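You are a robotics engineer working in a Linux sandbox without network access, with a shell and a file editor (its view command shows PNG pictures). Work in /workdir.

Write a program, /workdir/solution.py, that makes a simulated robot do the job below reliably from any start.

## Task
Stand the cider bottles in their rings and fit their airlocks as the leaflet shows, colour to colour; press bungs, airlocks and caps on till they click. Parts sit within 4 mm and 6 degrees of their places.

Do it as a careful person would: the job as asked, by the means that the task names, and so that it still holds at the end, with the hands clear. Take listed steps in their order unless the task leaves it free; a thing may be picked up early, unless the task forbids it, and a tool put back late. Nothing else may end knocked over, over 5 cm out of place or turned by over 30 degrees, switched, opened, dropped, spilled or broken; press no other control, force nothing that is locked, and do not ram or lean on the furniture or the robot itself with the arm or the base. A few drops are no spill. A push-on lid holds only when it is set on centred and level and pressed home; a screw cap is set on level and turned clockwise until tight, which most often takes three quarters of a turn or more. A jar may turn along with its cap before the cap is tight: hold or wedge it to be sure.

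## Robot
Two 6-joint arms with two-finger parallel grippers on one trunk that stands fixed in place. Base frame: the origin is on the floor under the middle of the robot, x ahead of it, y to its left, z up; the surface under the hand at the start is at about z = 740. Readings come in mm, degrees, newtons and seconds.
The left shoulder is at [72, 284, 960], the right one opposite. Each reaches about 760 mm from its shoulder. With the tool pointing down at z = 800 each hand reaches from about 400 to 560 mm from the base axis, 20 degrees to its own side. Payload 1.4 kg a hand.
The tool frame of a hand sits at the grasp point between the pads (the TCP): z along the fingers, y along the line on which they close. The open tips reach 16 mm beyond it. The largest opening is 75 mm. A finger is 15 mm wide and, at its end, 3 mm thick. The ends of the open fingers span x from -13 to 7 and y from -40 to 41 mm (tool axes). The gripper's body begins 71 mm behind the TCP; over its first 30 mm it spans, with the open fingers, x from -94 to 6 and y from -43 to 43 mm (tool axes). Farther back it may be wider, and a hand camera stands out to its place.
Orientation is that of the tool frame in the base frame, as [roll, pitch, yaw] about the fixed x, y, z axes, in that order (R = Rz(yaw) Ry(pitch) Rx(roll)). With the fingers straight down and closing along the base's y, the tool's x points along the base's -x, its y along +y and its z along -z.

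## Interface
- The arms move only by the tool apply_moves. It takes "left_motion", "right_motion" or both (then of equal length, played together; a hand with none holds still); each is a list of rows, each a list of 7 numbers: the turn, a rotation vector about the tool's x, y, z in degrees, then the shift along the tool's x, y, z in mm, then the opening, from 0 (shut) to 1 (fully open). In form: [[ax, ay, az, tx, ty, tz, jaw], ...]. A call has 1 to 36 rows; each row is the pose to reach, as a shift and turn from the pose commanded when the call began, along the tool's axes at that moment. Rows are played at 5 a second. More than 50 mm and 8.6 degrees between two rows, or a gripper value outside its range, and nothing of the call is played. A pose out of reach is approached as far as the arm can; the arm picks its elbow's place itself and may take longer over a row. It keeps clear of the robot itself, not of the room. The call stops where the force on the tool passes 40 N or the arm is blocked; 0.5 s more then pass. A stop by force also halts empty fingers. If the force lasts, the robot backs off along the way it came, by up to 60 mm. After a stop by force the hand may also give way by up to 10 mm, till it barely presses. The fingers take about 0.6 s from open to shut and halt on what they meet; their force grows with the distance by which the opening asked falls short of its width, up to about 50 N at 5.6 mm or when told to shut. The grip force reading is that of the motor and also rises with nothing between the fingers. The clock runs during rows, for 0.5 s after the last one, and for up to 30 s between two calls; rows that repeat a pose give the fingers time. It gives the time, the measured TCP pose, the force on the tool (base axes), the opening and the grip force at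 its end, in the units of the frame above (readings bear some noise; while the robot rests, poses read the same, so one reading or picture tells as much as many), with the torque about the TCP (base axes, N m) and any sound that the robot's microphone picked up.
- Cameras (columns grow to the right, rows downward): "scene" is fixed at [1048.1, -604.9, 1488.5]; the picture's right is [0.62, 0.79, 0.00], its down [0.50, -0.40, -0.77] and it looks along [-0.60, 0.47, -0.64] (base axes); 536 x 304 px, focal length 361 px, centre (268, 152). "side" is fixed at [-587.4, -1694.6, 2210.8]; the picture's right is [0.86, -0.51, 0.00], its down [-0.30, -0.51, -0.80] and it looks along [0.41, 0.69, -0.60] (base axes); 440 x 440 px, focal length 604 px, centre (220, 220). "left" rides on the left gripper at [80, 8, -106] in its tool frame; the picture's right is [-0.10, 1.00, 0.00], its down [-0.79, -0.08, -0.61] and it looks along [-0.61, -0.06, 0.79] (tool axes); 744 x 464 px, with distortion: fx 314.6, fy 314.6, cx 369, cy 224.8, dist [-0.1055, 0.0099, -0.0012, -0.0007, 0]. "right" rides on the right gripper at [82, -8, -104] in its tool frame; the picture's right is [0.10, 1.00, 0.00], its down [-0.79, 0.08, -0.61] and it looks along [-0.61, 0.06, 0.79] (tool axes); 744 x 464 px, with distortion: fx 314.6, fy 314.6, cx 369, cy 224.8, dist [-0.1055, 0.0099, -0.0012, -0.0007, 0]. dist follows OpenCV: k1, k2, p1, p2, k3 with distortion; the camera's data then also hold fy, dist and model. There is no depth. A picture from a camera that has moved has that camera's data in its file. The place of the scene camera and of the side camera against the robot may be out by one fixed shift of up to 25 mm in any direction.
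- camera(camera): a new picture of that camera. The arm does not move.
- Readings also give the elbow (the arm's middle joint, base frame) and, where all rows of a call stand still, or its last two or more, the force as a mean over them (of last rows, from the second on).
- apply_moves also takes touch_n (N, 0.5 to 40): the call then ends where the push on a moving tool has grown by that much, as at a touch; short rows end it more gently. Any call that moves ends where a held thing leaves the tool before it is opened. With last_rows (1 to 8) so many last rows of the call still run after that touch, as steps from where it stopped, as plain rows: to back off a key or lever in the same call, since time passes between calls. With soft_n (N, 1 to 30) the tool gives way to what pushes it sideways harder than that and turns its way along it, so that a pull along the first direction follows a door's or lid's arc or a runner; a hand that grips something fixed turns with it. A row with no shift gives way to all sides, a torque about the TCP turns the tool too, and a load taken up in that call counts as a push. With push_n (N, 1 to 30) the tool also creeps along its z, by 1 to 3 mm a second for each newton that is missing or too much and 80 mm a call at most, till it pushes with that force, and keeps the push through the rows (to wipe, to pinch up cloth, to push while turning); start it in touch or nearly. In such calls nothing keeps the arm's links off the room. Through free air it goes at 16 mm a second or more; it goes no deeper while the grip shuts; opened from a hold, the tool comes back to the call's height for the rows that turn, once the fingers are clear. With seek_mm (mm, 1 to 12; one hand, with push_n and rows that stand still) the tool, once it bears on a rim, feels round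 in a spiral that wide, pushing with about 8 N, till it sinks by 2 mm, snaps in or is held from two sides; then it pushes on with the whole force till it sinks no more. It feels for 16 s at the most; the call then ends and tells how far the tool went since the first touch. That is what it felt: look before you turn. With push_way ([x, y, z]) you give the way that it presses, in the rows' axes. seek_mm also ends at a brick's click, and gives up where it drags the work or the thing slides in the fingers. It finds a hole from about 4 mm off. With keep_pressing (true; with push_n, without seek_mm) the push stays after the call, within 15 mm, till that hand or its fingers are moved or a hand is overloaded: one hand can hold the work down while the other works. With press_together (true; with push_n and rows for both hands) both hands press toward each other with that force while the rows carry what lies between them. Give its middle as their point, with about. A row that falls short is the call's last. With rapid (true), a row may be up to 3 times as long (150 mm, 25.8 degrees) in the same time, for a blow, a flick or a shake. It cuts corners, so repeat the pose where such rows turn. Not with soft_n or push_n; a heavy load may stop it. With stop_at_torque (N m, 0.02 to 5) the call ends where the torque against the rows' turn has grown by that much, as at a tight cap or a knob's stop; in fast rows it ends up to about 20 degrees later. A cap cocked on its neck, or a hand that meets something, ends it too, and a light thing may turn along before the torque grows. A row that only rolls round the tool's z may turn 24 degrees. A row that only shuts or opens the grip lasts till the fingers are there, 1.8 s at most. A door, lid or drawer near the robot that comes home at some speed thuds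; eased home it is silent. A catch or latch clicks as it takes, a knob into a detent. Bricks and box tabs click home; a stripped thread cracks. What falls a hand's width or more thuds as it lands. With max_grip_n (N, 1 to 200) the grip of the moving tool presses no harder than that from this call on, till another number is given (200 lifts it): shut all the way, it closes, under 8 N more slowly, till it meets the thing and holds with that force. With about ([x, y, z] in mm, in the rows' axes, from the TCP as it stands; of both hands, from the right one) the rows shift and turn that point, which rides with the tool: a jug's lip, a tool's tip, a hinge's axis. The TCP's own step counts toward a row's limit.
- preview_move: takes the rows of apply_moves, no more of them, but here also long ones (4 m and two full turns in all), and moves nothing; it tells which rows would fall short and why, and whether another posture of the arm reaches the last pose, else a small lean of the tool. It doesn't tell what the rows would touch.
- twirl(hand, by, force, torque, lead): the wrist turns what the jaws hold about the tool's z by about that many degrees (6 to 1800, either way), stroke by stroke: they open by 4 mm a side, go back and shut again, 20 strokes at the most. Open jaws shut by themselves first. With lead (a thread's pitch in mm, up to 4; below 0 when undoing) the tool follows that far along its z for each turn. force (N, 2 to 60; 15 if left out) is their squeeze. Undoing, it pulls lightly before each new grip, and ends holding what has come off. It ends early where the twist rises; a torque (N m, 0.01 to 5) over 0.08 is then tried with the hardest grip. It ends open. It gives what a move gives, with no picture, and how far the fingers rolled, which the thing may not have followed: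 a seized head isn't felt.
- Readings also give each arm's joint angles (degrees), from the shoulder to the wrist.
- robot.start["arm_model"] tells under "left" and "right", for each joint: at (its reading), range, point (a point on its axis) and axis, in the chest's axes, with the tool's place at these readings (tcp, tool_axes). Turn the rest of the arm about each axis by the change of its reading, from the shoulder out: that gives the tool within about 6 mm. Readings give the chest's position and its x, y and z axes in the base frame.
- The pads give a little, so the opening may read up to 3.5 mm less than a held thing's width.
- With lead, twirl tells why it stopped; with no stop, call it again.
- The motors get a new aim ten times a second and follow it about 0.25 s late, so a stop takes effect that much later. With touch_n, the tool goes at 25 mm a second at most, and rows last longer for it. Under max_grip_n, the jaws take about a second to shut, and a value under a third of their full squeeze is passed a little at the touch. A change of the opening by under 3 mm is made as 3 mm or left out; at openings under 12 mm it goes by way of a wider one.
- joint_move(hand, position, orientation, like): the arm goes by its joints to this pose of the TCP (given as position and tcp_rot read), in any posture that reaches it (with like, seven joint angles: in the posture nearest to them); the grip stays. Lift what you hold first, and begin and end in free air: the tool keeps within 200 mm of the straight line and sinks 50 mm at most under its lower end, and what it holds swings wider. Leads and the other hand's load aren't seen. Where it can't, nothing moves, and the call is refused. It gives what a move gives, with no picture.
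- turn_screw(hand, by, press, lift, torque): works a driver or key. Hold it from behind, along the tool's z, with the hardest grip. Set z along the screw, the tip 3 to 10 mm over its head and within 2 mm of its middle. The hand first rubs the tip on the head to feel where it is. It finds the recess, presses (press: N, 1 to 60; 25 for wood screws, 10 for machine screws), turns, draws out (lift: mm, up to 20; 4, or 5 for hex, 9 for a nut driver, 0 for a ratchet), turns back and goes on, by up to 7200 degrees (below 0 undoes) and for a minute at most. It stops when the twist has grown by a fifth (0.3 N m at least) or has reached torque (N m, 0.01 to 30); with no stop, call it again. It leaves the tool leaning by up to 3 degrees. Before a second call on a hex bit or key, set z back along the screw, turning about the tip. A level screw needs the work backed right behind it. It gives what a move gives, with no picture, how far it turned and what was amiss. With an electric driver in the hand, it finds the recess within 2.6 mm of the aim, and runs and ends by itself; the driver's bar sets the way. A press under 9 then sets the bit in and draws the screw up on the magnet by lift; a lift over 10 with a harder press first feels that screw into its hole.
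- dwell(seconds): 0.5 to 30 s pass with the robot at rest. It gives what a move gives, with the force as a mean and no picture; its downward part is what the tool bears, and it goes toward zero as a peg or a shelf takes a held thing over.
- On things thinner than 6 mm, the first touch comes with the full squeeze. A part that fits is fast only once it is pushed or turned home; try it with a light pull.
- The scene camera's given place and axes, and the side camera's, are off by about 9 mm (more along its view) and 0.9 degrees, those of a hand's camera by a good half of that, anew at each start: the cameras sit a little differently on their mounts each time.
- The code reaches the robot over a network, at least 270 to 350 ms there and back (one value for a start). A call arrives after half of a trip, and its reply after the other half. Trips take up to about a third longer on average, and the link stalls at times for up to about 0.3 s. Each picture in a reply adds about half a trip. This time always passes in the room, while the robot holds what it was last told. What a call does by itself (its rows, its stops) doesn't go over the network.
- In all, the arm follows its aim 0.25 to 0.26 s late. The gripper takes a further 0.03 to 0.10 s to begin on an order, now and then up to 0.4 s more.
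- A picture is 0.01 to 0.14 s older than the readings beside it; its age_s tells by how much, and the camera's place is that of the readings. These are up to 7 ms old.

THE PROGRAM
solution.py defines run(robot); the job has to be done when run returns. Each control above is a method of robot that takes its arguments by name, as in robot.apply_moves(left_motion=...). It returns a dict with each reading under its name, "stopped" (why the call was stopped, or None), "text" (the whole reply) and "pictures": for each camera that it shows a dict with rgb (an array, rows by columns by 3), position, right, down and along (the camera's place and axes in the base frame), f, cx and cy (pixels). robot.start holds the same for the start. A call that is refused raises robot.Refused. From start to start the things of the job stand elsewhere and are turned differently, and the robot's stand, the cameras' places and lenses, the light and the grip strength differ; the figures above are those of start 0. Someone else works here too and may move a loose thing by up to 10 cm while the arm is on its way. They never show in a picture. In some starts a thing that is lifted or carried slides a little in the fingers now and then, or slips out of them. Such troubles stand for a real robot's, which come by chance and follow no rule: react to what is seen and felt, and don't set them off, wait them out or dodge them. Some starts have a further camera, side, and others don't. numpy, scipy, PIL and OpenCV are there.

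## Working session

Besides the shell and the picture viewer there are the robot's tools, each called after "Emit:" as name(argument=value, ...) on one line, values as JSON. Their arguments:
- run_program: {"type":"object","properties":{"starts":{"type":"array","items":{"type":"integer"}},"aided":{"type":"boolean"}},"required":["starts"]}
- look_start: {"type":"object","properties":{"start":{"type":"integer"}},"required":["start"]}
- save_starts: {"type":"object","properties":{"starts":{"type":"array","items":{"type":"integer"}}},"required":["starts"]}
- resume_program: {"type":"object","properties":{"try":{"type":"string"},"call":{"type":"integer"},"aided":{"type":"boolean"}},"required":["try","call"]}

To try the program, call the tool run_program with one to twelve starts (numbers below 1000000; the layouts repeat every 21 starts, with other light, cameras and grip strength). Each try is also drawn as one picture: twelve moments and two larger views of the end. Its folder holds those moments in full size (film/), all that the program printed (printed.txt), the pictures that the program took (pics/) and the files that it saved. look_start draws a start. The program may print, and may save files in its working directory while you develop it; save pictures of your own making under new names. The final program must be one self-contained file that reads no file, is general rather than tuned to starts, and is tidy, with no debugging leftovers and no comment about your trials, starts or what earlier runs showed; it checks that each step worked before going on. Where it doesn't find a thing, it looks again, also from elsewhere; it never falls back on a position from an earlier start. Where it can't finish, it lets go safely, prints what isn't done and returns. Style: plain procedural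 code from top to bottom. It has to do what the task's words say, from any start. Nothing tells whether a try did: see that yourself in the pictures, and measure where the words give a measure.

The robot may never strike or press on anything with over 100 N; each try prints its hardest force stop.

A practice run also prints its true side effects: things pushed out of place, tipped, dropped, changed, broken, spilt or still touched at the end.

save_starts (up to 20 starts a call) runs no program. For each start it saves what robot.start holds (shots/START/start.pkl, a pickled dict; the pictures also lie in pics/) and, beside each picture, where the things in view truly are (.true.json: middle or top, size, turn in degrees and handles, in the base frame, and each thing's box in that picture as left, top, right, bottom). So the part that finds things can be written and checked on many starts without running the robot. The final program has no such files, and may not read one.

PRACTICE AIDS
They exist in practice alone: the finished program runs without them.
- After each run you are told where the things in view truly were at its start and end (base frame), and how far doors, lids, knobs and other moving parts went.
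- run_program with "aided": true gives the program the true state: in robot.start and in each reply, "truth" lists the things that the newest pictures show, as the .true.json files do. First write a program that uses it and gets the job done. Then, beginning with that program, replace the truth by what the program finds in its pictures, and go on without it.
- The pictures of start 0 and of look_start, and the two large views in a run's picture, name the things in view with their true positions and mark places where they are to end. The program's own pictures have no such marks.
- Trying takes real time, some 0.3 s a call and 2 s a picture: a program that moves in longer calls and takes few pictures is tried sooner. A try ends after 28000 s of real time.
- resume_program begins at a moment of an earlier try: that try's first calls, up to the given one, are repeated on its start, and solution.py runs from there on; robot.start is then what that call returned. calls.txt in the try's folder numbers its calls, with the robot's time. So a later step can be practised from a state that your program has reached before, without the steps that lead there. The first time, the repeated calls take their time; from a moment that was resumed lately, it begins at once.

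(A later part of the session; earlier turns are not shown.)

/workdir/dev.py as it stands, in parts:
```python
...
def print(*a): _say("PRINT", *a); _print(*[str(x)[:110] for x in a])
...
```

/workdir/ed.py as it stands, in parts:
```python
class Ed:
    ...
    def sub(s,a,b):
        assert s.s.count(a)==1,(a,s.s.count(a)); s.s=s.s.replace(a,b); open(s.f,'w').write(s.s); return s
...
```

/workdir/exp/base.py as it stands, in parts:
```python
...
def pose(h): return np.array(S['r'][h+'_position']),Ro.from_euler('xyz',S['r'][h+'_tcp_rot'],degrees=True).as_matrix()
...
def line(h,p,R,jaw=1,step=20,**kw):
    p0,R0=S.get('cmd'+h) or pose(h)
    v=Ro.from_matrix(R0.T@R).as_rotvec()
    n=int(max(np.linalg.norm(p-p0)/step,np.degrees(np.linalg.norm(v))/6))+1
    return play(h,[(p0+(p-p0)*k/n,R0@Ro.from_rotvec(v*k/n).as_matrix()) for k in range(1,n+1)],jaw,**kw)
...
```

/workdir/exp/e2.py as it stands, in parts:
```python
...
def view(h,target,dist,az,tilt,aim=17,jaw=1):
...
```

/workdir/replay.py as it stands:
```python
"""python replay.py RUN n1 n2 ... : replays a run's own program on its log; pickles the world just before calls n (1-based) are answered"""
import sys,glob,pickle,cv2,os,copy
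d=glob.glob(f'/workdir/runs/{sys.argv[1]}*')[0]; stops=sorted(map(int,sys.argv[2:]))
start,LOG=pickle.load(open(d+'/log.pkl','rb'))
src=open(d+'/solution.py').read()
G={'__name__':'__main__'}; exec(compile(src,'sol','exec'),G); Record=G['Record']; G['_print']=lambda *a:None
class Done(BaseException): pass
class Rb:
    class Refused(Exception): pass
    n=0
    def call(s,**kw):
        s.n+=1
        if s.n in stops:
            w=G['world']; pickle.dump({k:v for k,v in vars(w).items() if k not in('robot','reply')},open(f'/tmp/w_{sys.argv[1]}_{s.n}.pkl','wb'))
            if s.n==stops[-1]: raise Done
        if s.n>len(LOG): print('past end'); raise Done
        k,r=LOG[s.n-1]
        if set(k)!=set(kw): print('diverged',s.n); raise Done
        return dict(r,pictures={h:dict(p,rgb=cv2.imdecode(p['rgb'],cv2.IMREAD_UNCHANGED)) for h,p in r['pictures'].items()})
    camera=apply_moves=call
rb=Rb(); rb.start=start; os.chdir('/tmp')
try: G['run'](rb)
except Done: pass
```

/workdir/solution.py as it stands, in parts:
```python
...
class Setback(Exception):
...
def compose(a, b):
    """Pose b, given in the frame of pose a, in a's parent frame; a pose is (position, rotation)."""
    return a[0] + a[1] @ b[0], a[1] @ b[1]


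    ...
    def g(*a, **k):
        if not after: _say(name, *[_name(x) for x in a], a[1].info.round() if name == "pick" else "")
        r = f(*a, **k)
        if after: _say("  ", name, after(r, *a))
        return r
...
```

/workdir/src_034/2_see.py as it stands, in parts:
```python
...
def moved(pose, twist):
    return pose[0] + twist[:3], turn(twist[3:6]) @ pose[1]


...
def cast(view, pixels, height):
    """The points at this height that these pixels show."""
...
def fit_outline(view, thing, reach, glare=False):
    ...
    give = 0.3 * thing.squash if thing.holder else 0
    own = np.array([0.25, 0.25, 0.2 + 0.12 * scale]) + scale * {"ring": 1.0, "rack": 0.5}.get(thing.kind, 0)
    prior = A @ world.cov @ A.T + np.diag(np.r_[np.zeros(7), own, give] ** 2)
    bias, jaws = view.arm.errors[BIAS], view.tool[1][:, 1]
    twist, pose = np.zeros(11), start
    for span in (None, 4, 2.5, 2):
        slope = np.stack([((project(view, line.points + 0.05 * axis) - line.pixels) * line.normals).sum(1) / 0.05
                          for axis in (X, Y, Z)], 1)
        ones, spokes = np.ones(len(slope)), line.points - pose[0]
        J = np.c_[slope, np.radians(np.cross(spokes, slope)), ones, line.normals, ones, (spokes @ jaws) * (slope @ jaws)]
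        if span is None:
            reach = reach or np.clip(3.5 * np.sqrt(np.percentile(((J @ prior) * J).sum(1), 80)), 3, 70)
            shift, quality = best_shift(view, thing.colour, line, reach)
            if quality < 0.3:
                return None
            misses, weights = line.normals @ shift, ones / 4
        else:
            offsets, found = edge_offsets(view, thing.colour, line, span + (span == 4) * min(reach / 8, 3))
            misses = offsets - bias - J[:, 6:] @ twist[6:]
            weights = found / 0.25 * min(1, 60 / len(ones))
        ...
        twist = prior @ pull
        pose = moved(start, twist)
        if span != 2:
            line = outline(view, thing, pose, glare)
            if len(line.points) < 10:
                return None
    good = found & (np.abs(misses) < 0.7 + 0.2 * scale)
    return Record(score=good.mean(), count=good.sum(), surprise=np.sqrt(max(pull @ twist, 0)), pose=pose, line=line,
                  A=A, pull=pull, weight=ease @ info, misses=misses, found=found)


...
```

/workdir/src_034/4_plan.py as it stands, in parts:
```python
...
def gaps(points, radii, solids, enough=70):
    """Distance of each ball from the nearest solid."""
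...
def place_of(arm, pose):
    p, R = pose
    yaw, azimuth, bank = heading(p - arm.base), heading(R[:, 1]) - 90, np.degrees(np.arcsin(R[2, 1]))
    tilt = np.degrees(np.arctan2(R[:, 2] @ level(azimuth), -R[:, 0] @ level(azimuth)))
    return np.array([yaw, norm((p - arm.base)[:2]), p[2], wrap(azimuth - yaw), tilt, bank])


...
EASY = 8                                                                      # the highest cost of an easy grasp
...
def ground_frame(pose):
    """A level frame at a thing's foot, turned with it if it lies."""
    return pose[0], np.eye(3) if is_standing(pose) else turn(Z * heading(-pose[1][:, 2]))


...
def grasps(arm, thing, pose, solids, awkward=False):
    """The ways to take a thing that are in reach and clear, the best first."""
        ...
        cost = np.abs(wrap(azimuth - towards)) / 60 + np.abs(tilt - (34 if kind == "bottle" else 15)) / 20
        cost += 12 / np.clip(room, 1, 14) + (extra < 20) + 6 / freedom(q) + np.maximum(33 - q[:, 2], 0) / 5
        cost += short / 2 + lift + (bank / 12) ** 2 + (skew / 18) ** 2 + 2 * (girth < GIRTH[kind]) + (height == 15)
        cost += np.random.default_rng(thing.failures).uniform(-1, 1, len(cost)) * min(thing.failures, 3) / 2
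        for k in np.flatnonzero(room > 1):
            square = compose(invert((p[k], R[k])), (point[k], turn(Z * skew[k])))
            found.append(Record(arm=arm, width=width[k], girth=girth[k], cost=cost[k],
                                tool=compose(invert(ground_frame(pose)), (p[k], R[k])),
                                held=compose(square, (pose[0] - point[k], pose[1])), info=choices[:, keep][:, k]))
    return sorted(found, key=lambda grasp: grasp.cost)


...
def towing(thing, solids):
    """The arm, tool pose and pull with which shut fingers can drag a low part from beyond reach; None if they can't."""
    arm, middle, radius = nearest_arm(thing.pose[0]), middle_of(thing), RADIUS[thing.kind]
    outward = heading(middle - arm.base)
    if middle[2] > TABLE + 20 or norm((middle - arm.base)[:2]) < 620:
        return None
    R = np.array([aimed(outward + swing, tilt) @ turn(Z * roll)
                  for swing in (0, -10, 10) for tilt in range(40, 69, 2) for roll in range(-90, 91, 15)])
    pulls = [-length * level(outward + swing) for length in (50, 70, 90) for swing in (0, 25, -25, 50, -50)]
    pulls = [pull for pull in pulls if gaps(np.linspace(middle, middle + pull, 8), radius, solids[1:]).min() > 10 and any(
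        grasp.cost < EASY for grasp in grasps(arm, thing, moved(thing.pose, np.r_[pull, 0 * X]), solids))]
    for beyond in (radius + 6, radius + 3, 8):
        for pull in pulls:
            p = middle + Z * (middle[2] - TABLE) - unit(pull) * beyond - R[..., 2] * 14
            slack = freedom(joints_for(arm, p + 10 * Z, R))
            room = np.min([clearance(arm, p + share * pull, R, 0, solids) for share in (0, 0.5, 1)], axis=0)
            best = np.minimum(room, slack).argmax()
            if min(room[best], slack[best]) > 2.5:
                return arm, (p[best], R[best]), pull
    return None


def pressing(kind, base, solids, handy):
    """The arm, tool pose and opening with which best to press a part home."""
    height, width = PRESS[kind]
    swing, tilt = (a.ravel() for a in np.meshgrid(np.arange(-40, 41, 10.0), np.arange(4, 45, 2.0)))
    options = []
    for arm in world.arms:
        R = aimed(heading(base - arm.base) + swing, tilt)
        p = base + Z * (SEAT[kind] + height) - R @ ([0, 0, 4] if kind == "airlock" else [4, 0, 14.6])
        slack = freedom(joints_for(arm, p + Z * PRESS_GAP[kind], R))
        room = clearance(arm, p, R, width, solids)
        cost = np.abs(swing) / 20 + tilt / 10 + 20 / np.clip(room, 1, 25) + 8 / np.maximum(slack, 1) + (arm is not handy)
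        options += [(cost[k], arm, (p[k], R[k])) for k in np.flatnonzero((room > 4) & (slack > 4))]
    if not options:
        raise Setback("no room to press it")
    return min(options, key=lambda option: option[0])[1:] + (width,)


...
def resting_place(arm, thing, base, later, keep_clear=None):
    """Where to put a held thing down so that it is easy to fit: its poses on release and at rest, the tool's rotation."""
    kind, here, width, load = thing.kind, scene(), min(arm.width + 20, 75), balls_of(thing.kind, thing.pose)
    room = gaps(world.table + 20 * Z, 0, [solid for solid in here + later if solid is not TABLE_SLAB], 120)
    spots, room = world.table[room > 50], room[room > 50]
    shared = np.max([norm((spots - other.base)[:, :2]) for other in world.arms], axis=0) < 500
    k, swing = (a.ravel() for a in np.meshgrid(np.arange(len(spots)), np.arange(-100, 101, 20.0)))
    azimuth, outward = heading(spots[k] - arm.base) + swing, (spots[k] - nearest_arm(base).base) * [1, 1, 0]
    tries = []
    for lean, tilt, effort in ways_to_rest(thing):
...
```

```bash
cd /workdir && cat src/3_find.py
```

```text
# ---------------------------------------------------------------- finding things

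# For each kind: the height of the middle of its colour, and the least area of it (mm2) worth a try.
PATCH = {"ring": (15, 1500), "bottle": (50, 900), "bung": (18, 450), "cap": (10, 550), "airlock": (17, 600),
         "float": (30, 150), "rack": (25, 4000)}
LIKELY, PLAIN, SURE = 0.2, 0.35, 0.8  # support for a pose: from a glimpse, from a plain view, from several


def in_workspace(kind, point):
    """Whether a thing of the job may be at this point: within reach, near the others, and before the leaflet."""
    if world.table is not None and norm((world.table - point)[:, :2]).min() > (280 if kind == "bottle" else 170):
        return False
    if world.leaflet:
        (centre, R), half = world.leaflet
        depth, across, _ = (point - centre) @ R
        if depth > -half[0] and abs(across) < half[1] * 1.3:
            return False
    reach = min(norm((point - arm.base)[:2]) for arm in world.arms)
    return reach < 790 and (point[0] > 130 or abs(point[1]) > 450)


def paleness(view):
    """How much bluer than its surroundings each pixel is: white things stand out from wood."""
    if "white" not in view.tints:
        blue = view.rgb[..., 2]
        view.tints["white"] = packed(blue / (cv2.medianBlur(blue.copy(), 61) + 8.0) - 1)
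    return unpacked(view.tints["white"])


def seeds(view, thing, explained):
    """Middles of the patches of a thing's colour that no known thing explains."""
    tint = paleness(view) if thing.colour == "white" else unpacked(view.tints[thing.colour])
    mask = (tint > {"white": 0.04, "yellow": 0.085}.get(thing.colour, 0.17)) & (explained == 0) & (view.behind_hand == 0)
    mask = cv2.morphologyEx(mask.astype(np.uint8), cv2.MORPH_OPEN, np.ones((2, 2) if thing.kind == "ring" else (3, 3)))
    height, area = PATCH[thing.kind]
    height += TRAY if thing.kind == "ring" else TABLE
    found = []
    for contour in cv2.findContours(mask, cv2.RETR_EXTERNAL, cv2.CHAIN_APPROX_NONE)[0]:
        if len(contour) < 12:
            continue
        corner = contour[:, 0].min(0) - 1
        patch = np.zeros(contour[:, 0].max(0)[::-1] - corner[::-1] + 2, np.uint8)
        cv2.fillPoly(patch, [contour - corner], 1)
        middle = np.argwhere(patch).mean(0)[::-1] + corner
        centre, *beside = cast(view, middle + np.array([[0, 0], [1, 0], [0, 1]]), height)
        scale = view.lens["f"] / norm(centre - view.camera[0])
        size = patch.sum() / scale ** 2
        smallest = area * (0.25 if thing.kind in ("bung", "cap") else 0.7)
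        if size < smallest or (thing.colour == "white" and size > 4000) or not in_workspace(thing.kind, centre):
            continue
        found.append(centre)
        if size > 3 * area and thing.kind in ("bung", "cap", "airlock", "float"):
            depth = cv2.distanceTransform(patch, cv2.DIST_L2, 3)
            for _ in range(4):
                _, deepest, _, at = cv2.minMaxLoc(depth)
                point = cast(view, at + corner, height)[0]
                if deepest > 0.4 * RADIUS[thing.kind] * scale and norm(point - centre) > 14:
                    found.append(point)
                cv2.circle(depth, at, int(28 * scale), 0, -1)
    return found


def resting_spread(kind):
    """How exactly a thing rests in its usual way: shifts (mm) and turns (degrees); airlocks may lie on other parts."""
    return {"rack": [200, 200, 0.5, 0.2, 0.2, 30], "airlock": [200, 200, 3, 6, 6, 30]}.get(
        kind, [200, 200, 0.4, 0.3, 0.3, 0])


def resting_poses(thing, seed, eye):
    """Poses, with their spread, in which a thing seen at this point may rest; once work has begun it may have fallen."""
    kind, ground = thing.kind, np.r_[seed[:2], TRAY if thing.kind == "ring" else TABLE]
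    begun, leans = world.table is not None, [0] * (kind != "airlock")
    if kind == "rack":
        return [(resting(kind, ground, yaw, 0), resting_spread(kind)) for yaw in range(0, 180, 12)]
    leans += [180] * (begun and kind in UPSIDE_DOWN)
    poses = [(resting(kind, ground, 0, lean), resting_spread("cap")) for lean in leans]
    for lean in FALLEN.get(kind, ()) if begun or kind == "airlock" else ():
        low = ground + (seed - eye) * [1, 1, 0] * (TABLE + RADIUS[kind] - seed[2]) / (seed - eye)[2]
        off_centre = {"airlock": 11, "bottle": -17}.get(kind, 0)
        spread = resting_spread(kind) if kind == "airlock" else [200, 200, 0.8, 2.5, 2.5, 30]
        poses += [(resting(kind, low + level(yaw) * off_centre, yaw, lean), spread) for yaw in range(0, 360, 24)]
    return poses


def is_clear(thing, pose):
    """No other loose thing is known to be at this very place."""
    return all(other is thing or not other.pose or other.holder or other.kind == "ring"
               or norm(middle_of(other) - middle_of(thing, pose)) > (32 if other.kind == "bottle" else 16)
               for other in world.things)


def middle_of(thing, pose=None):
    p, R = pose or thing.pose
    return p + R[:, 2] * LENGTH.get(thing.kind, 30) / 2


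def on_axis(thing, height):
    return thing.pose[0] + thing.pose[1][:, 2] * height


def is_fallen_bottle(thing, pose):
    return thing.kind == "bottle" and not is_standing(pose)


def remember():
    return world.cov.copy(), [arm.errors.copy() for arm in world.arms], [thing.pose for thing in world.things]


def restore(memory):
    world.cov = memory[0].copy()
    for arm, errors in zip(world.arms, memory[1]):
        arm.errors = errors.copy()
    for thing, pose in zip(world.things, memory[2]):
        thing.pose = pose


def candidates(view, thing, near=None):
    """Poses in which a thing would explain an unexplained patch of its colour, the best first."""
    explained = np.zeros_like(view.behind_hand)
    for other in world.things:
        if other.pose and other is not thing and not other.holder:
            paint_thing(explained, view, other)
    tries, found, memory = [], [], remember()
    for seed in seeds(view, thing, cv2.dilate(explained, np.ones((3, 3)))):
        if near is None or norm((seed - near)[:2]) < 150:
            reach = 20 * view.lens["f"] / norm(seed - view.camera[0])
            lines = [(outline(view, thing, pose), pose, sigma)
                     for pose, sigma in resting_poses(thing, seed, view.camera[0])]
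            ranked = [(best_shift(view, thing.colour, line, reach)[1], pose, sigma, reach)
                      for line, pose, sigma in lines if line.share > 0.35 and len(line.points) >= 10]
            tries += sorted(ranked, key=lambda t: -t[0])[:5]
    for _, pose, sigma, reach in sorted(tries, key=lambda t: -t[0])[:10]:
        assume(thing, pose, sigma)
        match = fit(view, thing, reach)
        if (match and match.score > 0.65 and match.line.share > 0.35 and match.surprise < 4
                and is_clear(thing, match.pose) and looks_right(view, thing, match)
                and (thing.colour != "white" or shines_white(view, thing, match))):
            found.append((match, pose, sigma))
        restore(memory)
    return sorted(found, key=lambda f: -f[0].score * f[0].line.share - 0.05 * f[1][1][2, 2])


def track(view, thing):
    """Match a known thing where it is expected."""
    match = fit(view, thing)
    if match and match.score > 0.5 and match.count >= 10 and match.surprise < 4.5 and (
            thing.holder or len(thing.stack) > 1 or looks_right(view, thing, match)):
        absorb(view, match)
        return match


def study(view):
    """Update all things that a picture shows, and note their matches."""
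    let_play(view.arm, view.q)
    place_camera(view)
    mark_hidden(view)
    for thing in world.things:
        thing.seen = track(view, thing) if thing.pose and thing.holder in (None, view.arm) else None


def support(thing, views):
    """How strongly these pictures speak for the thing's pose (above 0) or against it."""
    total = 0.0
    for view in views:
        place_camera(view)
        share = outline(view, thing, thing.pose).share
        if share > 0.3:
            match = track(view, thing)
            total += share * ((match.score ** 2 if match else 0) - 0.3)
    return total


def locate(thing, views, near=None, least=LIKELY):
    """Find a thing afresh: of all poses that some picture suggests, take the one that most pictures bear out."""
    thing.pose = thing.holder = None
    for view in views:
        place_camera(view)
        mark_hidden(view)
    memory, tried, best = remember(), [], (least, None, None)
    for view in views:
        place_camera(view)
        for match, pose, sigma in candidates(view, thing, near):
            if all(norm(match.pose[0] - p) > 5 for p in tried):
                tried.append(match.pose[0])
                assume(thing, pose, sigma)
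                absorb(view, match)
                total = match.line.share * (match.score ** 2 - 0.3)
                total += support(thing, [other for other in views if other is not view])
                best = max(best, (total * (1 + 0.1 * pose[1][2, 2]), remember(), match), key=lambda b: b[0])
                restore(memory)
                place_camera(view)
        if best[0] > 4:
            break
    restore(best[1] or memory)
    thing.ends_known = True
    if best[2] and world.table is not None and (thing.kind == "float" or is_fallen_bottle(thing, thing.pose)):
        thing.ends_known = any(track(view, thing) and ends_agree(view, thing, thing.pose) > 0 for view in views)
    return best[2]


def locate_missing(views, least):
    for thing in world.things:
        if not thing.pose:
            locate(thing, views, least=least)


def refit(view, thing, poses, sigma, least, allowed=lambda pose: True):
    """Fit a thing from each of these poses and keep the best match, if its score is good enough."""
    memory, best = remember(), (least, None, None)
    for pose in poses:
        assume(thing, pose, sigma, thing.holder)
        match = fit(view, thing)
        if (match and match.score > best[0] and match.surprise < 4 and allowed(match.pose)
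                and looks_right(view, thing, match)):
            absorb(view, match)
            best = match.score, remember(), match
        restore(memory)
        place_camera(view)
    restore(best[1] or memory)
    place_camera(view)
    return best[2]


def swung(pose, pivot, lean):
    """A pose turned by this rotation vector about a point."""
    return pivot + turn(lean) @ (pose[0] - pivot), turn(lean) @ pose[1]


def find_askew(view, thing):
    """Find a part that has come to sit askew on its stack."""
    pivot = on_axis(thing, min(LENGTH[thing.kind] / 2, 13))
    leans = [0 * X, *(22 * level(np.arange(0, 360, 60.0)))]
    return refit(view, thing, [moved(swung(thing.pose, pivot, lean), np.r_[4 * Z, 0 * X]) for lean in leans],
                 [5, 5, 4, 10, 10, 0], 0.7)


def find_slid(view, thing):
    """Find a held part that has slid or swung in the fingers."""
    def facing(pose):
        return np.sign(pose[1][:, 2] @ (view.camera[0] - middle_of(thing, pose)))

    # A squat part has the same outline from above and from below: take it that the same end faces the camera.
    end, squat = facing(pose_in(view, thing)), thing.kind in ("bung", "cap")
    poses = [moved(swung(thing.pose, HOLD[thing.kind][1] * Z, Y * lean), np.r_[thing.pose[1][:, 2] * slide, 0 * X])
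             for lean, slide in ((0, 0), (-15, 0), (15, 0), (-30, 0), (30, 0), (0, -9), (0, 9))]
    return refit(view, thing, poses, [4, 1, 4, 3, 8, 3], thing.seen.score + 0.12 if thing.seen else 0.6,
                 lambda pose: not squat or facing(pose) == end)


def find_better(view, thing):
    """Find a pose of a loose part that suits the picture clearly better than its present match."""
    memory, ends_known = remember(), thing.ends_known
    match = locate(thing, [view], middle_of(thing))
    if match and match.score > thing.seen.score + 0.12:
        return match
    restore(memory)
    thing.ends_known = ends_known
    place_camera(view)
    mark_hidden(view)
    return None


def shows_float(view, bottle):
    """Whether the white top of a float shows in a stack's cup."""
    top = on_axis(bottle, SEAT["float"] + LENGTH["float"])
    away = unit((top - view.camera[0]) * [1, 1, 0])
    rgb = sample(view.rgb, project(view, top + 4 * away + lathe((0, 2), (0, 4))))
    return (rgb.min(1) / (rgb.max(1) + 1) > 0.72).mean() > 0.5


def find_leaflet(views):
    """The standing leaflet as a leaning box (pose, half sizes), from its bottom edge; None if no picture shows it."""
    edges = []
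    for view in views:
        place_camera(view)
        pale = (paleness(view) > 0.07) & (view.behind_hand == 0) & (view.owner == 0)
        pale = cv2.morphologyEx(pale.astype(np.uint8), cv2.MORPH_OPEN, np.ones((2, 2)))
        for contour in cv2.findContours(pale, cv2.RETR_EXTERNAL, cv2.CHAIN_APPROX_SIMPLE)[0]:
            corners = cast(view, cv2.approxPolyDP(cv2.convexHull(contour), 4, True), TABLE)
            for a, b in zip(corners, np.roll(corners, 1, 0)):
                middle, back = (a + b) / 2, unit(np.cross(Z, b - a))
                back *= np.sign(back @ middle)
                faces_robot = back @ unit(middle * [1, 1, 0]) > 0.8 and 550 < norm(middle[:2]) < 950
                if 150 < norm(a - b) < 460 and faces_robot and ((corners - middle) @ back).max() > 100:
                    edges.append((a, b, back))
    if not edges:
        return None
    ends = np.array([edge[:2] for edge in edges])
    on_line = [np.abs((ends - a) @ back).max(1) < 10 for a, _, back in edges]
    best = int(np.argmax([norm(ends[on, 0] - ends[on, 1]).sum() for on in on_line]))
    R = turn(Z * heading(edges[best][2])) @ turn(Y * 18)
    across = (ends[on_line[best]] - edges[best][0]) @ R[:, 1]
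    centre = edges[best][0] + R @ [50, (across.min() + across.max()) / 2, 140]
    return (centre, R), np.array([50, max(np.ptp(across) / 2, 210), 160])


def map_table(views):
    """Calibrate both arms on their survey pictures and find all things in them."""
    for arm in world.arms:
        calibrate_on_fingers(arm, [view for view in views if view.arm is arm])
    blank = world.cov.copy()
    plain = [thing for thing in world.things if thing.kind in ("bung", "cap")]
    for view in views:
        study(view)
        for thing in plain:
            for match, pose, sigma in [] if thing.pose else candidates(view, thing)[:1]:
                if match.score > 0.85 and match.line.share > 0.9:
                    assume(thing, pose, sigma)
                    absorb(view, match)
    for thing in world.things:
        if thing.pose is None or support(thing, views) < 1:
            locate(thing, views, least=SURE)
    world.cov = blank
    for thing in world.things:
        if thing.pose:
            assume(thing, thing.pose, np.minimum(resting_spread(thing.kind), 4))
    for view in views:
        study(view)
    world.leaflet = find_leaflet(views)
```

```bash
cd /workdir && cat src/5_move.py; cat dev.py
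```

```text
# ---------------------------------------------------------------- moving

def ask(control, **arguments):
    """Call one of the robot's controls and count the clicks heard."""
    reply = control(**arguments)
    world.clicks += "snap" in str(reply.get("heard"))
    return reply


def tool_pose(arm):
    return true_pose(arm, read_joints(arm))


def readings_for(arm, pose):
    q = inverse(arm, *compose(invert(foot_error(arm)), pose))
    return q - joint_error(arm, q)


def bearing(arm, q, point):
    """How far the soft joints must be commanded beyond q to push down with 1 N at this point."""
    return -COMPLIANCE * np.degrees(jacobian(arm, q, point)[2]) / 1000


def command_for(arm, pose):
    q = readings_for(arm, pose)
    return q + arm.trim - arm.burden * bearing(arm, q, pose[0])


def within_limits(q):
    """Joint angles that come near q, the shoulder and wrist making up for an elbow that can't straighten."""
    excess = max(LIMITS[0, 2] + 0.3 - q[2], 0)
    return np.clip(q + excess * np.array([0, -0.49, 1, -0.51, 0, 0]), LIMITS[0] + 0.3, LIMITS[1] - 0.3)


def take_up_rest(arm):
    """Count the next rows from where the arm has come to rest."""
    arm.trim = np.zeros(6)
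    arm.command = command_for(arm, tool_pose(arm))


def halted(arm, reason):
    if arm.load and "left the tool" in reason:
        lose_load(arm)
        reason = "it slipped from the fingers"
    take_up_rest(arm)
    raise Setback(reason)


def play(arm, commands, **options):
    """Send joint commands as rows; a call that is stopped or falls short is a setback."""
    rows, last = [], arm.command
    for q in map(within_limits, commands):
        p, R = compose(invert(forward(arm, last)), forward(arm, q))
        count = int(max(norm(p) / 44, norm(angles(R)) / 7.6, np.abs(q - last).max() / 10)) + 1
        rows += [last + (q - last) * (k + 1) / count for k in range(count)]
        last = q
    for k in range(0, len(rows), 36):
        origin = invert(forward(arm, arm.command))
        steps = [compose(origin, forward(arm, q)) for q in rows[k:k + 36]]
        motion = [[*angles(R).tolist(), *p.tolist(), arm.jaw] for p, R in steps]
        reply = ask(world.robot.apply_moves, **{arm.name + "_motion": motion}, **options)
        take_readings(reply)
        arm.command, arm.parked = rows[k:k + 36][-1], False
        if reply["stopped"] or "out of reach" in reply["text"]:
            halted(arm, reply["stopped"] or "out of reach")


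def eased(count):
    return (1 - np.cos(np.pi * np.arange(1, count + 1) / count)) / 2


def glide(arm, pose, step=10):
    """Go straight to a true pose, so many mm a row; a stretched arm gets longer to come to rest."""
    start = tool_pose(arm)
    twist = np.r_[pose[0] - start[0], angles(pose[1] @ start[1].T)]
    count = int(max(norm(twist[:3]) / step, norm(twist[3:]) / 4)) + 2
    commands = [command_for(arm, moved(start, twist * share)) for share in eased(count)]
    play(arm, commands + commands[-1:] * (2 if commands[-1][2] < 36 else 0))


def settle(arm, pose, tolerance, tries=3):
    """Work off what the soft joints fall short of a true pose; its height counts half."""
    for _ in range(tries):
        if norm((tool_pose(arm)[0] - pose[0]) * [1, 1, 0.5]) < tolerance:
            break
        arm.trim = arm.trim + 0.7 * (within_limits(readings_for(arm, pose)) - read_joints(arm))
        arm.trim /= max(np.abs(arm.trim).max() / 4, 1)
        play(arm, [command_for(arm, pose)])


def room_at(arm, pose, width, *ignored):
    return clearance(arm, pose[0][None], pose[1][None], width, scene(*ignored))[0]


def way_to(arm, pose):
    load = arm.load and balls_of(arm.load.kind, arm.load.pose)
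    return find_path(arm, place_of(arm, tool_pose(arm)), place_of(arm, pose), arm.width, scene(), load, arm.burden > 0)


def travel(arm, pose):
    """Go to a true pose round all that is in the way, the other arm having made room."""
    for other in world.arms:
        if other is not arm and not other.parked and not other.load:
            park(other)
    path = way_to(arm, pose)
    if path is None and not arm.load and not arm.parked:
        park(arm)
        path = way_to(arm, pose)
    if path is None:
        raise Setback("no free way")
    follow(arm, path)


def follow(arm, path):
    arm.trim = np.zeros(6)
    for a, b in zip(path, path[1:]):
        p, R = poses_at(arm, np.linspace(a, b, 10))
        rows = max(norm(np.diff(p, axis=0)).sum() / 24, sum(norm(angles(A.T @ B)) for A, B in zip(R, R[1:])) / 4.5)
        places = a + eased(int(rows * (1.4 if arm.burden else 1)) + 3)[:, None] * (b - a)
        play(arm, [command_for(arm, pose) for pose in zip(*poses_at(arm, places))])
        if norm(tool_pose(arm)[0] - p[-1]) > 20:
            halted(arm, "the arm is off its course")


def park(arm):
    """Take an arm up and out of the way."""
    start, goal = place_of(arm, tool_pose(arm)), parking(arm)
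    path = find_path(arm, start, goal, arm.width, scene(), margins=(40, 22, 10, 0, -15))
    follow(arm, [start, start + [0, -20, 60, 0, 0, 0], goal] if path is None else path)
    arm.parked = True


def set_jaws(arm, width, **options):
    arm.jaw = float(np.clip(width / 75, 0, 1))
    play(arm, [arm.command] * 3, **options)


# ---------------------------------------------------------------- looking

# Places from which a hand surveys the table: heading, distance, height, swing and tilt.
SURVEY = [(45, 260, 1040, 0, 11), (0, 260, 1040, 0, 11), (-45, 280, 1040, 0, 12), (-40, 420, 1060, 0, 27),
          (-10, 420, 1060, 0, 27), (22, 400, 1060, 0, 25), (0, 380, 1040, -50, 30), (-20, 380, 1040, 50, 30)]
MORE_SURVEY = [(85, 280, 1040, 0, 12), (55, 420, 1060, 0, 27), (70, 380, 1040, 50, 30), (25, 530, 1010, 0, 37),
               (0, 530, 1010, 0, 37), (-25, 530, 1010, 0, 37), (-20, 220, 1040, 0, 10)]


def snapshot(arm):
    return make_view(arm, ask(world.robot.camera, camera=arm.name)["pictures"][arm.name])


def stations(places, arms):
    return [(arm, poses_at(arm, own_side(arm, *place))) for arm in arms for place in places]


def views_from(posts):
    """Pictures from those of these arms and tool poses that can be reached."""
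    views = []
    for arm, pose in posts:
        if room_at(arm, pose, 75) > 15 and way_to(arm, pose) is not None:
            arm.jaw = 1.0
            travel(arm, pose)
            views.append(snapshot(arm))
    return views


def survey():
    """Map the table with both hand cameras."""
    views = []
    for arm in sorted(world.arms, key=lambda arm: arm.side * arm.reading[0][1]):
        views.append(snapshot(arm))
        park(arm)
    views += views_from(stations(SURVEY, world.arms))
    map_table(views)
    for arm in world.arms[::-1]:
        if not all(thing.pose for thing in world.things):
            more = views_from(stations(MORE_SURVEY, [arm]))
            for view in more:
                study(view)
            views = more + views
            locate_missing(views, SURE)
    locate_missing(views, LIKELY)
    if not all(the("ring", colour).pose for colour in COLOURS):
        raise Setback("the three rings are not found")
    world.table = table_grid()


def search(thing):
    """Look for a thing: first from close to where it was last seen, then from all round."""
    thing.lost, posts, views = False, stations(SURVEY + MORE_SURVEY, world.arms), []
    if thing.last_seen is not None:
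        spot = np.r_[thing.last_seen[:2], TABLE + LENGTH[thing.kind]]
        posts.sort(key=lambda post: norm(post[1][0] + 250 * post[1][1][:, 2] - spot))
        outward = heading(spot - nearest_arm(spot).base)
        posts[:0] = [post for swing in (0, 70, -70) for post in vantages(spot, outward + swing, (130, 200))[:1]]
    for post in posts:
        for view in views_from([post]):
            study(view)
            views.insert(0, view)
            if len(views) in (2, 3, 5, 8, 12, 18) and locate(thing, views, least=SURE):
                return
    if not locate(thing, views):
        raise Setback("not found")


def forget(thing):
    if thing.pose:
        thing.last_seen = tool_pose(thing.holder)[0] if thing.holder else middle_of(thing)
    thing.pose = thing.holder = thing.seat = None
    thing.lost, thing.laid_ready = True, False


def look(arm, *wanted):
    """Take a picture and follow all things in it, also those that have moved; try harder for the wanted ones."""
    view = snapshot(arm)
    study(view)
    for thing in world.things:
        loose = not (thing.holder or thing.seat or thing.kind == "ring")
        if thing.pose and thing.holder in (None, arm) and not thing.seen:
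            memory = remember()
            if thing in wanted:
                loosen(thing, [6, 1.5, 6, 5, 15, 5] if thing.holder else
                       [6, 6, 0, 0, 0, 0] if is_standing(thing.pose) else [6, 6, 2, 4, 4, 15])
                thing.seen = track(view, thing)
            if not thing.seen:
                restore(memory)
                if loose and outline(view, thing, thing.pose).share > 0.6:
                    thing.seen = locate(thing, [view], middle_of(thing), LIKELY if thing in wanted else PLAIN)
                if not thing.seen:
                    restore(memory)
                place_camera(view)
                mark_hidden(view)
        if loose and thing in wanted and thing.seen and thing.seen.score < 0.75:
            thing.seen = find_better(view, thing) or thing.seen
    if arm.load and not (arm.load.seen and arm.load.seen.score > 0.72):
        arm.load.seen = find_slid(view, arm.load) or arm.load.seen
    return view


def look_at(point, azimuth, *wanted):
    """Look at a point from close by, about along this azimuth."""
    for arm, pose in vantages(point, azimuth, (70, 130))[:12]:
        if way_to(arm, pose) is not None:
            arm.jaw = 1.0
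            travel(arm, pose)
            return look(arm, *wanted)
    raise Setback("no place to look from")


def inspect(thing):
    """Tell a thing's ends apart: look along a float, or across a fallen bottle."""
    thing.ends_known, axis = True, turn(Z * 90 * (thing.kind == "bottle")) @ thing.pose[1][:, 2]
    middle = on_axis(thing, 55 if thing.kind == "bottle" else LENGTH["float"] / 2)
    outward = middle - nearest_arm(middle).base
    view = look_at(middle, heading(outward if is_standing(thing.pose) else axis * np.sign(axis @ outward)), thing)
    reverse = swung(thing.pose, middle, 180 * thing.pose[1][:, 1])
    if not thing.seen and not refit(view, thing, [reverse], [4, 4, 0.8, 1, 1, 5 * (not is_standing(reverse))], 0.6):
        forget(thing)


# ======== development wrapper
import pickle as _pk, time as _time, traceback as _tb
_LOG, _TRACE = [], []
def _truth(thing):
    T = [t for t in (world.reply.get("truth") or []) if t["name"].split()[-1] == thing.kind and (thing.colour in ("white", "yellow") or t["name"].startswith(thing.colour))]
    if not T: return ""
    pose = compose(tool_pose(thing.holder), thing.pose) if thing.holder else thing.pose
    if pose is None: return " true%s" % [t["centre"] for t in T]
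    c = middle_of(thing, pose); t = min(T, key=lambda t: norm(np.array(t["centre"]) - c))
    return " est%s t%.0f err%s t%s" % (c.round(1), between(pose[1][:, 2], Z), (c - t["centre"]).round(1), t["tilt"])
def _say(*a): _TRACE.append("%3d %6.1f " % (len(_LOG), world.reply["t"]) + " ".join(map(str, a)))
def _name(t): return t.kind[:3] + "-" + t.colour[0] if hasattr(t, "kind") else t.name if hasattr(t, "name") else ""
_ask = ask
_CAP = [1150, 16]
def ask(control, **kw):
    if len(_LOG) >= _CAP[0] or sum("PRINT" in x for x in _TRACE) > _CAP[1]: raise KeyError("dev cap")
    reply = _ask(control, **kw)
    r = dict(reply); world.reply = {**world.reply, **r}
    r["pictures"] = {k: dict(p, rgb=cv2.imencode(".png", np.ascontiguousarray(p["rgb"]), [cv2.IMWRITE_PNG_COMPRESSION, 1])[1]) for k, p in (r.get("pictures") or {}).items()}
    _LOG.append((kw, r))
    if r.get("heard") or r.get("stopped"): _say("   HEARD/STOP", r.get("heard"), r.get("stopped"))
    return reply
def _wrap(name, after=None):
    f = globals()[name]
    def g(*a, **k):
        if not after: _say(name, *[_name(x) for x in a], a[1].info.round() if name == "pick" else "")
        r = f(*a, **k)
        if after: _say("  ", name, after(r, *a))
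        return r
    globals()[name] = g
for _n in ("inspect", "tow", "pick", "put_down", "insert", "press", "search", "recover", "survey"): _wrap(_n)
_fits = {}
_fit = fit
def fit(view, thing, reach=None):
    m = _fit(view, thing, reach); _fits[thing.slot] = m; return m
def _m(t): m = t.seen or _fits.get(t.slot); return "[%.2f n%d s%.1f]" % (m.score, m.count, m.surprise) if m else "[none]"
_wrap("look", lambda r, arm, *w: " | ".join(_name(t) + ("" if t.seen else " UNSEEN") + _m(t) + _truth(t) for t in w))
_wrap("settle", lambda r, arm, pose, *a: "miss%s trim%s" % ((tool_pose(arm)[0] - pose[0]).round(1), arm.trim.round(1)))
for _n in ("dip", "hook_on"): _wrap(_n, lambda r, arm, mouth, R: "%s %s" % ((mouth - foot_of(arm))[2] > 2, (foot_of(arm) - mouth).round(1)))
_wrap("sink", lambda r, *a: r); _wrap("find_slid", lambda r, v, t: "%s %s" % (r and round(r.score, 2), _truth(t)))
_wrap("shows_float", lambda r, v, b: "%s %s" % (r, sample(v.rgb, project(v, on_axis(b, 221) + np.outer([4, 0], unit((b.pose[0] - v.camera[0]) * [1, 1, 0])) - np.outer([0, 25], Z))).round().tolist())); _wrap("find_askew", lambda r, v, t: "%s %s" % (bool(r), _truth(t)))
_wrap("set_jaws", lambda r, arm, *a: "w%.1f f%.1f" % (arm.width, world.reply[arm.name + "_finger_force"]))
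_wrap("push_until_click", lambda r, *a: r)
_wrap("locate", lambda r, t, *a: "%s %s %s" % (_name(t), r and round(r.score, 2), _truth(t)))
_print = print
def print(*a): _say("PRINT", *a); _print(*[str(x)[:110] for x in a])
_run = run
def run(robot):
    t0 = _time.process_time(); np.set_printoptions(suppress=True, linewidth=200)
    start = dict(robot.start, pictures={k: dict(p, rgb=None) for k, p in robot.start["pictures"].items()}); world.reply = robot.start
    try: _run(robot)
    except Exception: _print(_tb.format_exc()[-900:] if 'dev cap' not in _tb.format_exc()[-30:] else 'DEV CAP')
    _print("calls %d pics %d t %.0f cpu %.0f" % (len(_LOG), sum("camera" in k for k, _ in _LOG), world.reply["t"], _time.process_time() - t0))
    open("trace.txt", "w").write("\n".join(_TRACE) + "\n"); _pk.dump((start, _LOG), open("log.pkl", "wb"))
```

```bash
cd /workdir && grep -n "info" mock.py audit.py replay.py | cut -c1-220; awk 'length>120 {print FILENAME": "FNR": "length}' src/*.py; cat ed.py; python -m pyflakes --version; python -m pycodestyle --version; cat audit.py
```

```text
mock.py:40:        stats.girth=g.girth; stats.log.append(f'{t.kind[:3]}-{t.colour[0]}:{g.arm.name[0]}{g.info[1]:.0f}'+(f'b{g.info[2]:.0f}s{g.info[3]:.0f}h{g.info[4]:.0f}' if g.info[2] or g.info[3] or g.girth==17 else '')
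src/2_see.py: 376: 121
src/3_find.py: 35: 121
src/3_find.py: 72: 121
src/4_plan.py: 377: 122
src/4_plan.py: 400: 121
src/4_plan.py: 452: 122
class Ed:
    def __init__(s,f): s.f='/workdir/src/'+f; s.s=open(s.f).read()
    def sub(s,a,b):
        assert s.s.count(a)==1,(a,s.s.count(a)); s.s=s.s.replace(a,b); open(s.f,'w').write(s.s); return s
    def span(s,a,b,new):
        i=s.s.index(a); j=s.s.index(b,i) if b else len(s.s); s.s=s.s[:i]+new+s.s[j:]; open(s.f,'w').write(s.s); return s
"""audit.py RUNPREFIX: last true place of floats, sounds, tipped things"""
import sys,glob,pickle,numpy as np,collections
for d in sorted(glob.glob(f'/workdir/runs/{sys.argv[1]}*')):
    start,LOG=pickle.load(open(d+'/log.pkl','rb'))
    heard=collections.Counter(str(r.get('heard'))[:30] for k,r in LOG if r.get('heard'))
    seated=set(); tipped={}; rack=[]
    for n,(k,r) in enumerate(LOG):
        for t in r.get('truth') or []:
            nm=t['name']; c=t['centre']
            if nm.endswith('float') and abs(c[2]-959)<2 and t['tilt']<8: seated.add((round(c[0]/50),round(c[1]/50))) if n>len(LOG)*.75 else None
            if nm.split()[-1] in('float','bottle','bung','cap') and t['tilt']>45 and c[2]<790: tipped.setdefault(nm,n)
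            if nm.endswith('rack'): rack.append(c[:2])
    F=max(np.linalg.norm(r[h+'_contact_force']) for k,r in LOG for h in('left','right') if h+'_contact_force' in r)
    print(d[-12:],dict(heard),'floats',len(seated),'tipped',tipped,'rack moved %.0f'%np.linalg.norm(np.array(rack)-rack[0],axis=1).max(),'F %.0f'%F)
python3.13: No module named pyflakes
python3.13: No module named pycodestyle
```

```bash
cd /workdir && sed -n 36,44p mock.py | cut -c1-330; python - <<'E'
from ed import Ed
Ed('2_see.py').sub("""        ones, spokes = np.ones(len(slope)), line.points - pose[0]
        J = np.c_[slope, np.radians(np.cross(spokes, slope)), ones, line.normals, ones, (spokes @ jaws) * (slope @ jaws)]
""","""        ones, spokes = np.ones(len(slope)), line.points - pose[0]
        squeeze = (spokes @ jaws) * (slope @ jaws)
        J = np.c_[slope, np.radians(np.cross(spokes, slope)), ones, line.normals, ones, squeeze]
""")
Ed('3_find.py').sub("""    mask = (tint > {"white": 0.04, "yellow": 0.085}.get(thing.colour, 0.17)) & (explained == 0) & (view.behind_hand == 0)
""","""    faintest = {"white": 0.04, "yellow": 0.085}.get(thing.colour, 0.17)
    mask = (tint > faintest) & (explained == 0) & (view.behind_hand == 0)
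""").sub("Poses, with their spread, in which a thing seen at this point may rest; once work has begun it may have fallen.","Poses, with their spread, in which a thing seen here may rest; once work has begun it may have fallen.")
Ed('4_plan.py').sub("""                                held=compose(square, (pose[0] - point[k], pose[1])), info=choices[:, keep][:, k]))""","""                                held=compose(square, (pose[0] - point[k], pose[1]))))""").sub(
"""    pulls = [pull for pull in pulls if gaps(np.linspace(middle, middle + pull, 8), radius, solids[1:]).min() > 10 and any(
        grasp.cost < EASY for grasp in grasps(arm, thing, moved(thing.pose, np.r_[pull, 0 * X]), solids))]
""","""    pulls = [pull for pull in pulls if gaps(np.linspace(middle, middle + pull, 8), radius, solids[1:]).min() > 10]
    pulls = [pull for pull in pulls if any(
        grasp.cost < EASY for grasp in grasps(arm, thing, moved(thing.pose, np.r_[pull, 0 * X]), solids))]
""").sub("""        cost = np.abs(swing) / 20 + tilt / 10 + 20 / np.clip(room, 1, 25) + 8 / np.maximum(slack, 1) + (arm is not handy)
""","""        cost = np.abs(swing) / 20 + tilt / 10 + (arm is not handy)
        cost += 20 / np.clip(room, 1, 25) + 8 / np.maximum(slack, 1)
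""").sub("Where to put a held thing down so that it is easy to fit: its poses on release and at rest, the tool's rotation.","Where to put a held thing so that it is easy to fit: its poses on release and at rest, the tool's rotation.")
s=open('dev.py').read()
s=s.replace('a[1].info.round() if name == "pick"','(a[1].arm.name[0], place_of(a[1].arm, compose(ground_frame(a[0].pose), a[1].tool)).round().tolist(), a[1].girth) if name == "pick"')
open('dev.py','w').write(s)
E
bash mk.sh final; awk 'length>120 {print FILENAME": "FNR": "length}' solution.py
python - <<'E'
import ast,re,collections
src=open('/workdir/solution.py').read(); T=ast.parse(src)
loads=collections.Counter(n.id for n in ast.walk(T) if isinstance(n,ast.Name) and isinstance(n.ctx,ast.Load))
for n in T.body:
    names=[n.name] if isinstance(n,(ast.FunctionDef,ast.ClassDef)) else [x.id for t in getattr(n,'targets',[]) for x in ast.walk(t) if isinstance(x,ast.Name)]
    for x in names:
        if not loads[x]: print('unused global',x)
    if isinstance(n,ast.FunctionDef):
        L={x.id for x in ast.walk(n) if isinstance(x,ast.Name) and isinstance(x.ctx,ast.Load)}
        S={x.id for x in ast.walk(n) if isinstance(x,ast.Name) and isinstance(x.ctx,ast.Store)}|{a.arg for a in ast.walk(n) if isinstance(a,ast.arg)}
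        if S-L-{'_'}: print(n.name,'unused',S-L-{'_'})
attrs=collections.Counter(n.attr for n in ast.walk(T) if isinstance(n,ast.Attribute) and isinstance(n.ctx,ast.Load))
for n in ast.walk(T):
    if isinstance(n,ast.Call) and getattr(n.func,'id','')=='Record':
        for k in n.keywords:
            if k.arg and not attrs[k.arg]: print('unused field',k.arg)
    if isinstance(n,ast.Attribute) and isinstance(n.ctx,ast.Store) and not attrs[n.attr]: print('unused attr',n.attr)
E
```

```text
    def m_push(arm,lever): stats.calls+=8; stats.rows+=24; return True
    G=globals(); import off
    o_pick,o_put=ORIG['pick'],ORIG['put_down']
    def m_pick(t,g):
        stats.girth=g.girth; stats.log.append(f'{t.kind[:3]}-{t.colour[0]}:{g.arm.name[0]}{g.info[1]:.0f}'+(f'b{g.info[2]:.0f}s{g.info[3]:.0f}h{g.info[4]:.0f}' if g.info[2] or g.info[3] or g.girth==17 else '')+(f'~{g.info[6]:.0f}' if g.info[6] else '')); o_pick(t,g)
    def m_put(a,k=None):
        stats.log[-1]+='>'
        if len(stats.log)>3 and len(set(stats.log[-3:]))==1:
            pickle.dump((world.arms,world.things,world.cov,world.leaflet,world.table),open(f'/tmp/loop{i}.pkl','wb')); util.sheet([top.top_view()],f'view/loop{i}.png',1); raise KeyboardInterrupt
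seeds unused {'beside'}
unused global run
unused field misses
unused field found
```

```bash
cd /workdir && python - <<'E'
from ed import Ed
import re
Ed('3_find.py').sub("centre, *beside = cast(view, middle + np.array([[0, 0], [1, 0], [0, 1]]), height)","centre = cast(view, middle, height)[0]")
Ed('2_see.py').sub("A=A, pull=pull, weight=ease @ info, misses=misses, found=found)","A=A, pull=pull, weight=ease @ info)")
s=open('mock.py').read()
i=s.index("stats.log.append(f'{t.kind[:3]}"); j=s.index("; o_pick(t,g)")
s=s[:i]+"stats.log.append(f'{t.kind[:3]}-{t.colour[0]}:{g.arm.name[0]}{place_of(g.arm,compose(ground_frame(t.pose),g.tool))[4]:.0f}')"+s[j:]
open('mock.py','w').write(s)
E
bash mk.sh && python mock.py 1 | cut -c1-300; bash mk.sh final; tail -5 solution.py; wc solution.py; mkdir -p src_035; cp src/*.py src_035/; cp solution.py final_035.py
```

```text
L1 bun-r:l32> TOWbung[ 76.  20. -51.][-48. -12.  -0.] bot-g:l36 bot-b:l36 bot-r:l36 bun-r:l16 bun-g:r42 bun-b:r40 air-r:r16> air-r:l-24 air-g:r-16 air-b:r16> air-b:l-24 flo-w:l56 flo-w:l50 flo-w:l36 cap-b:r46 cap-r:l24 cap-g:l42 OK | 403c 2595r 116p 28s
            park(arm)
    except (Setback, robot.Refused) as setback:
        print(f"Stopped: {setback}")
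    undone = [f"{thing.colour} {thing.kind}" for thing in world.things if thing.kind in STEPS and not thing.fitted]
    print("Not fitted: " + ", ".join(undone) if undone else "All three bottles are fitted.")
  2226  13838 104007 solution.py
```

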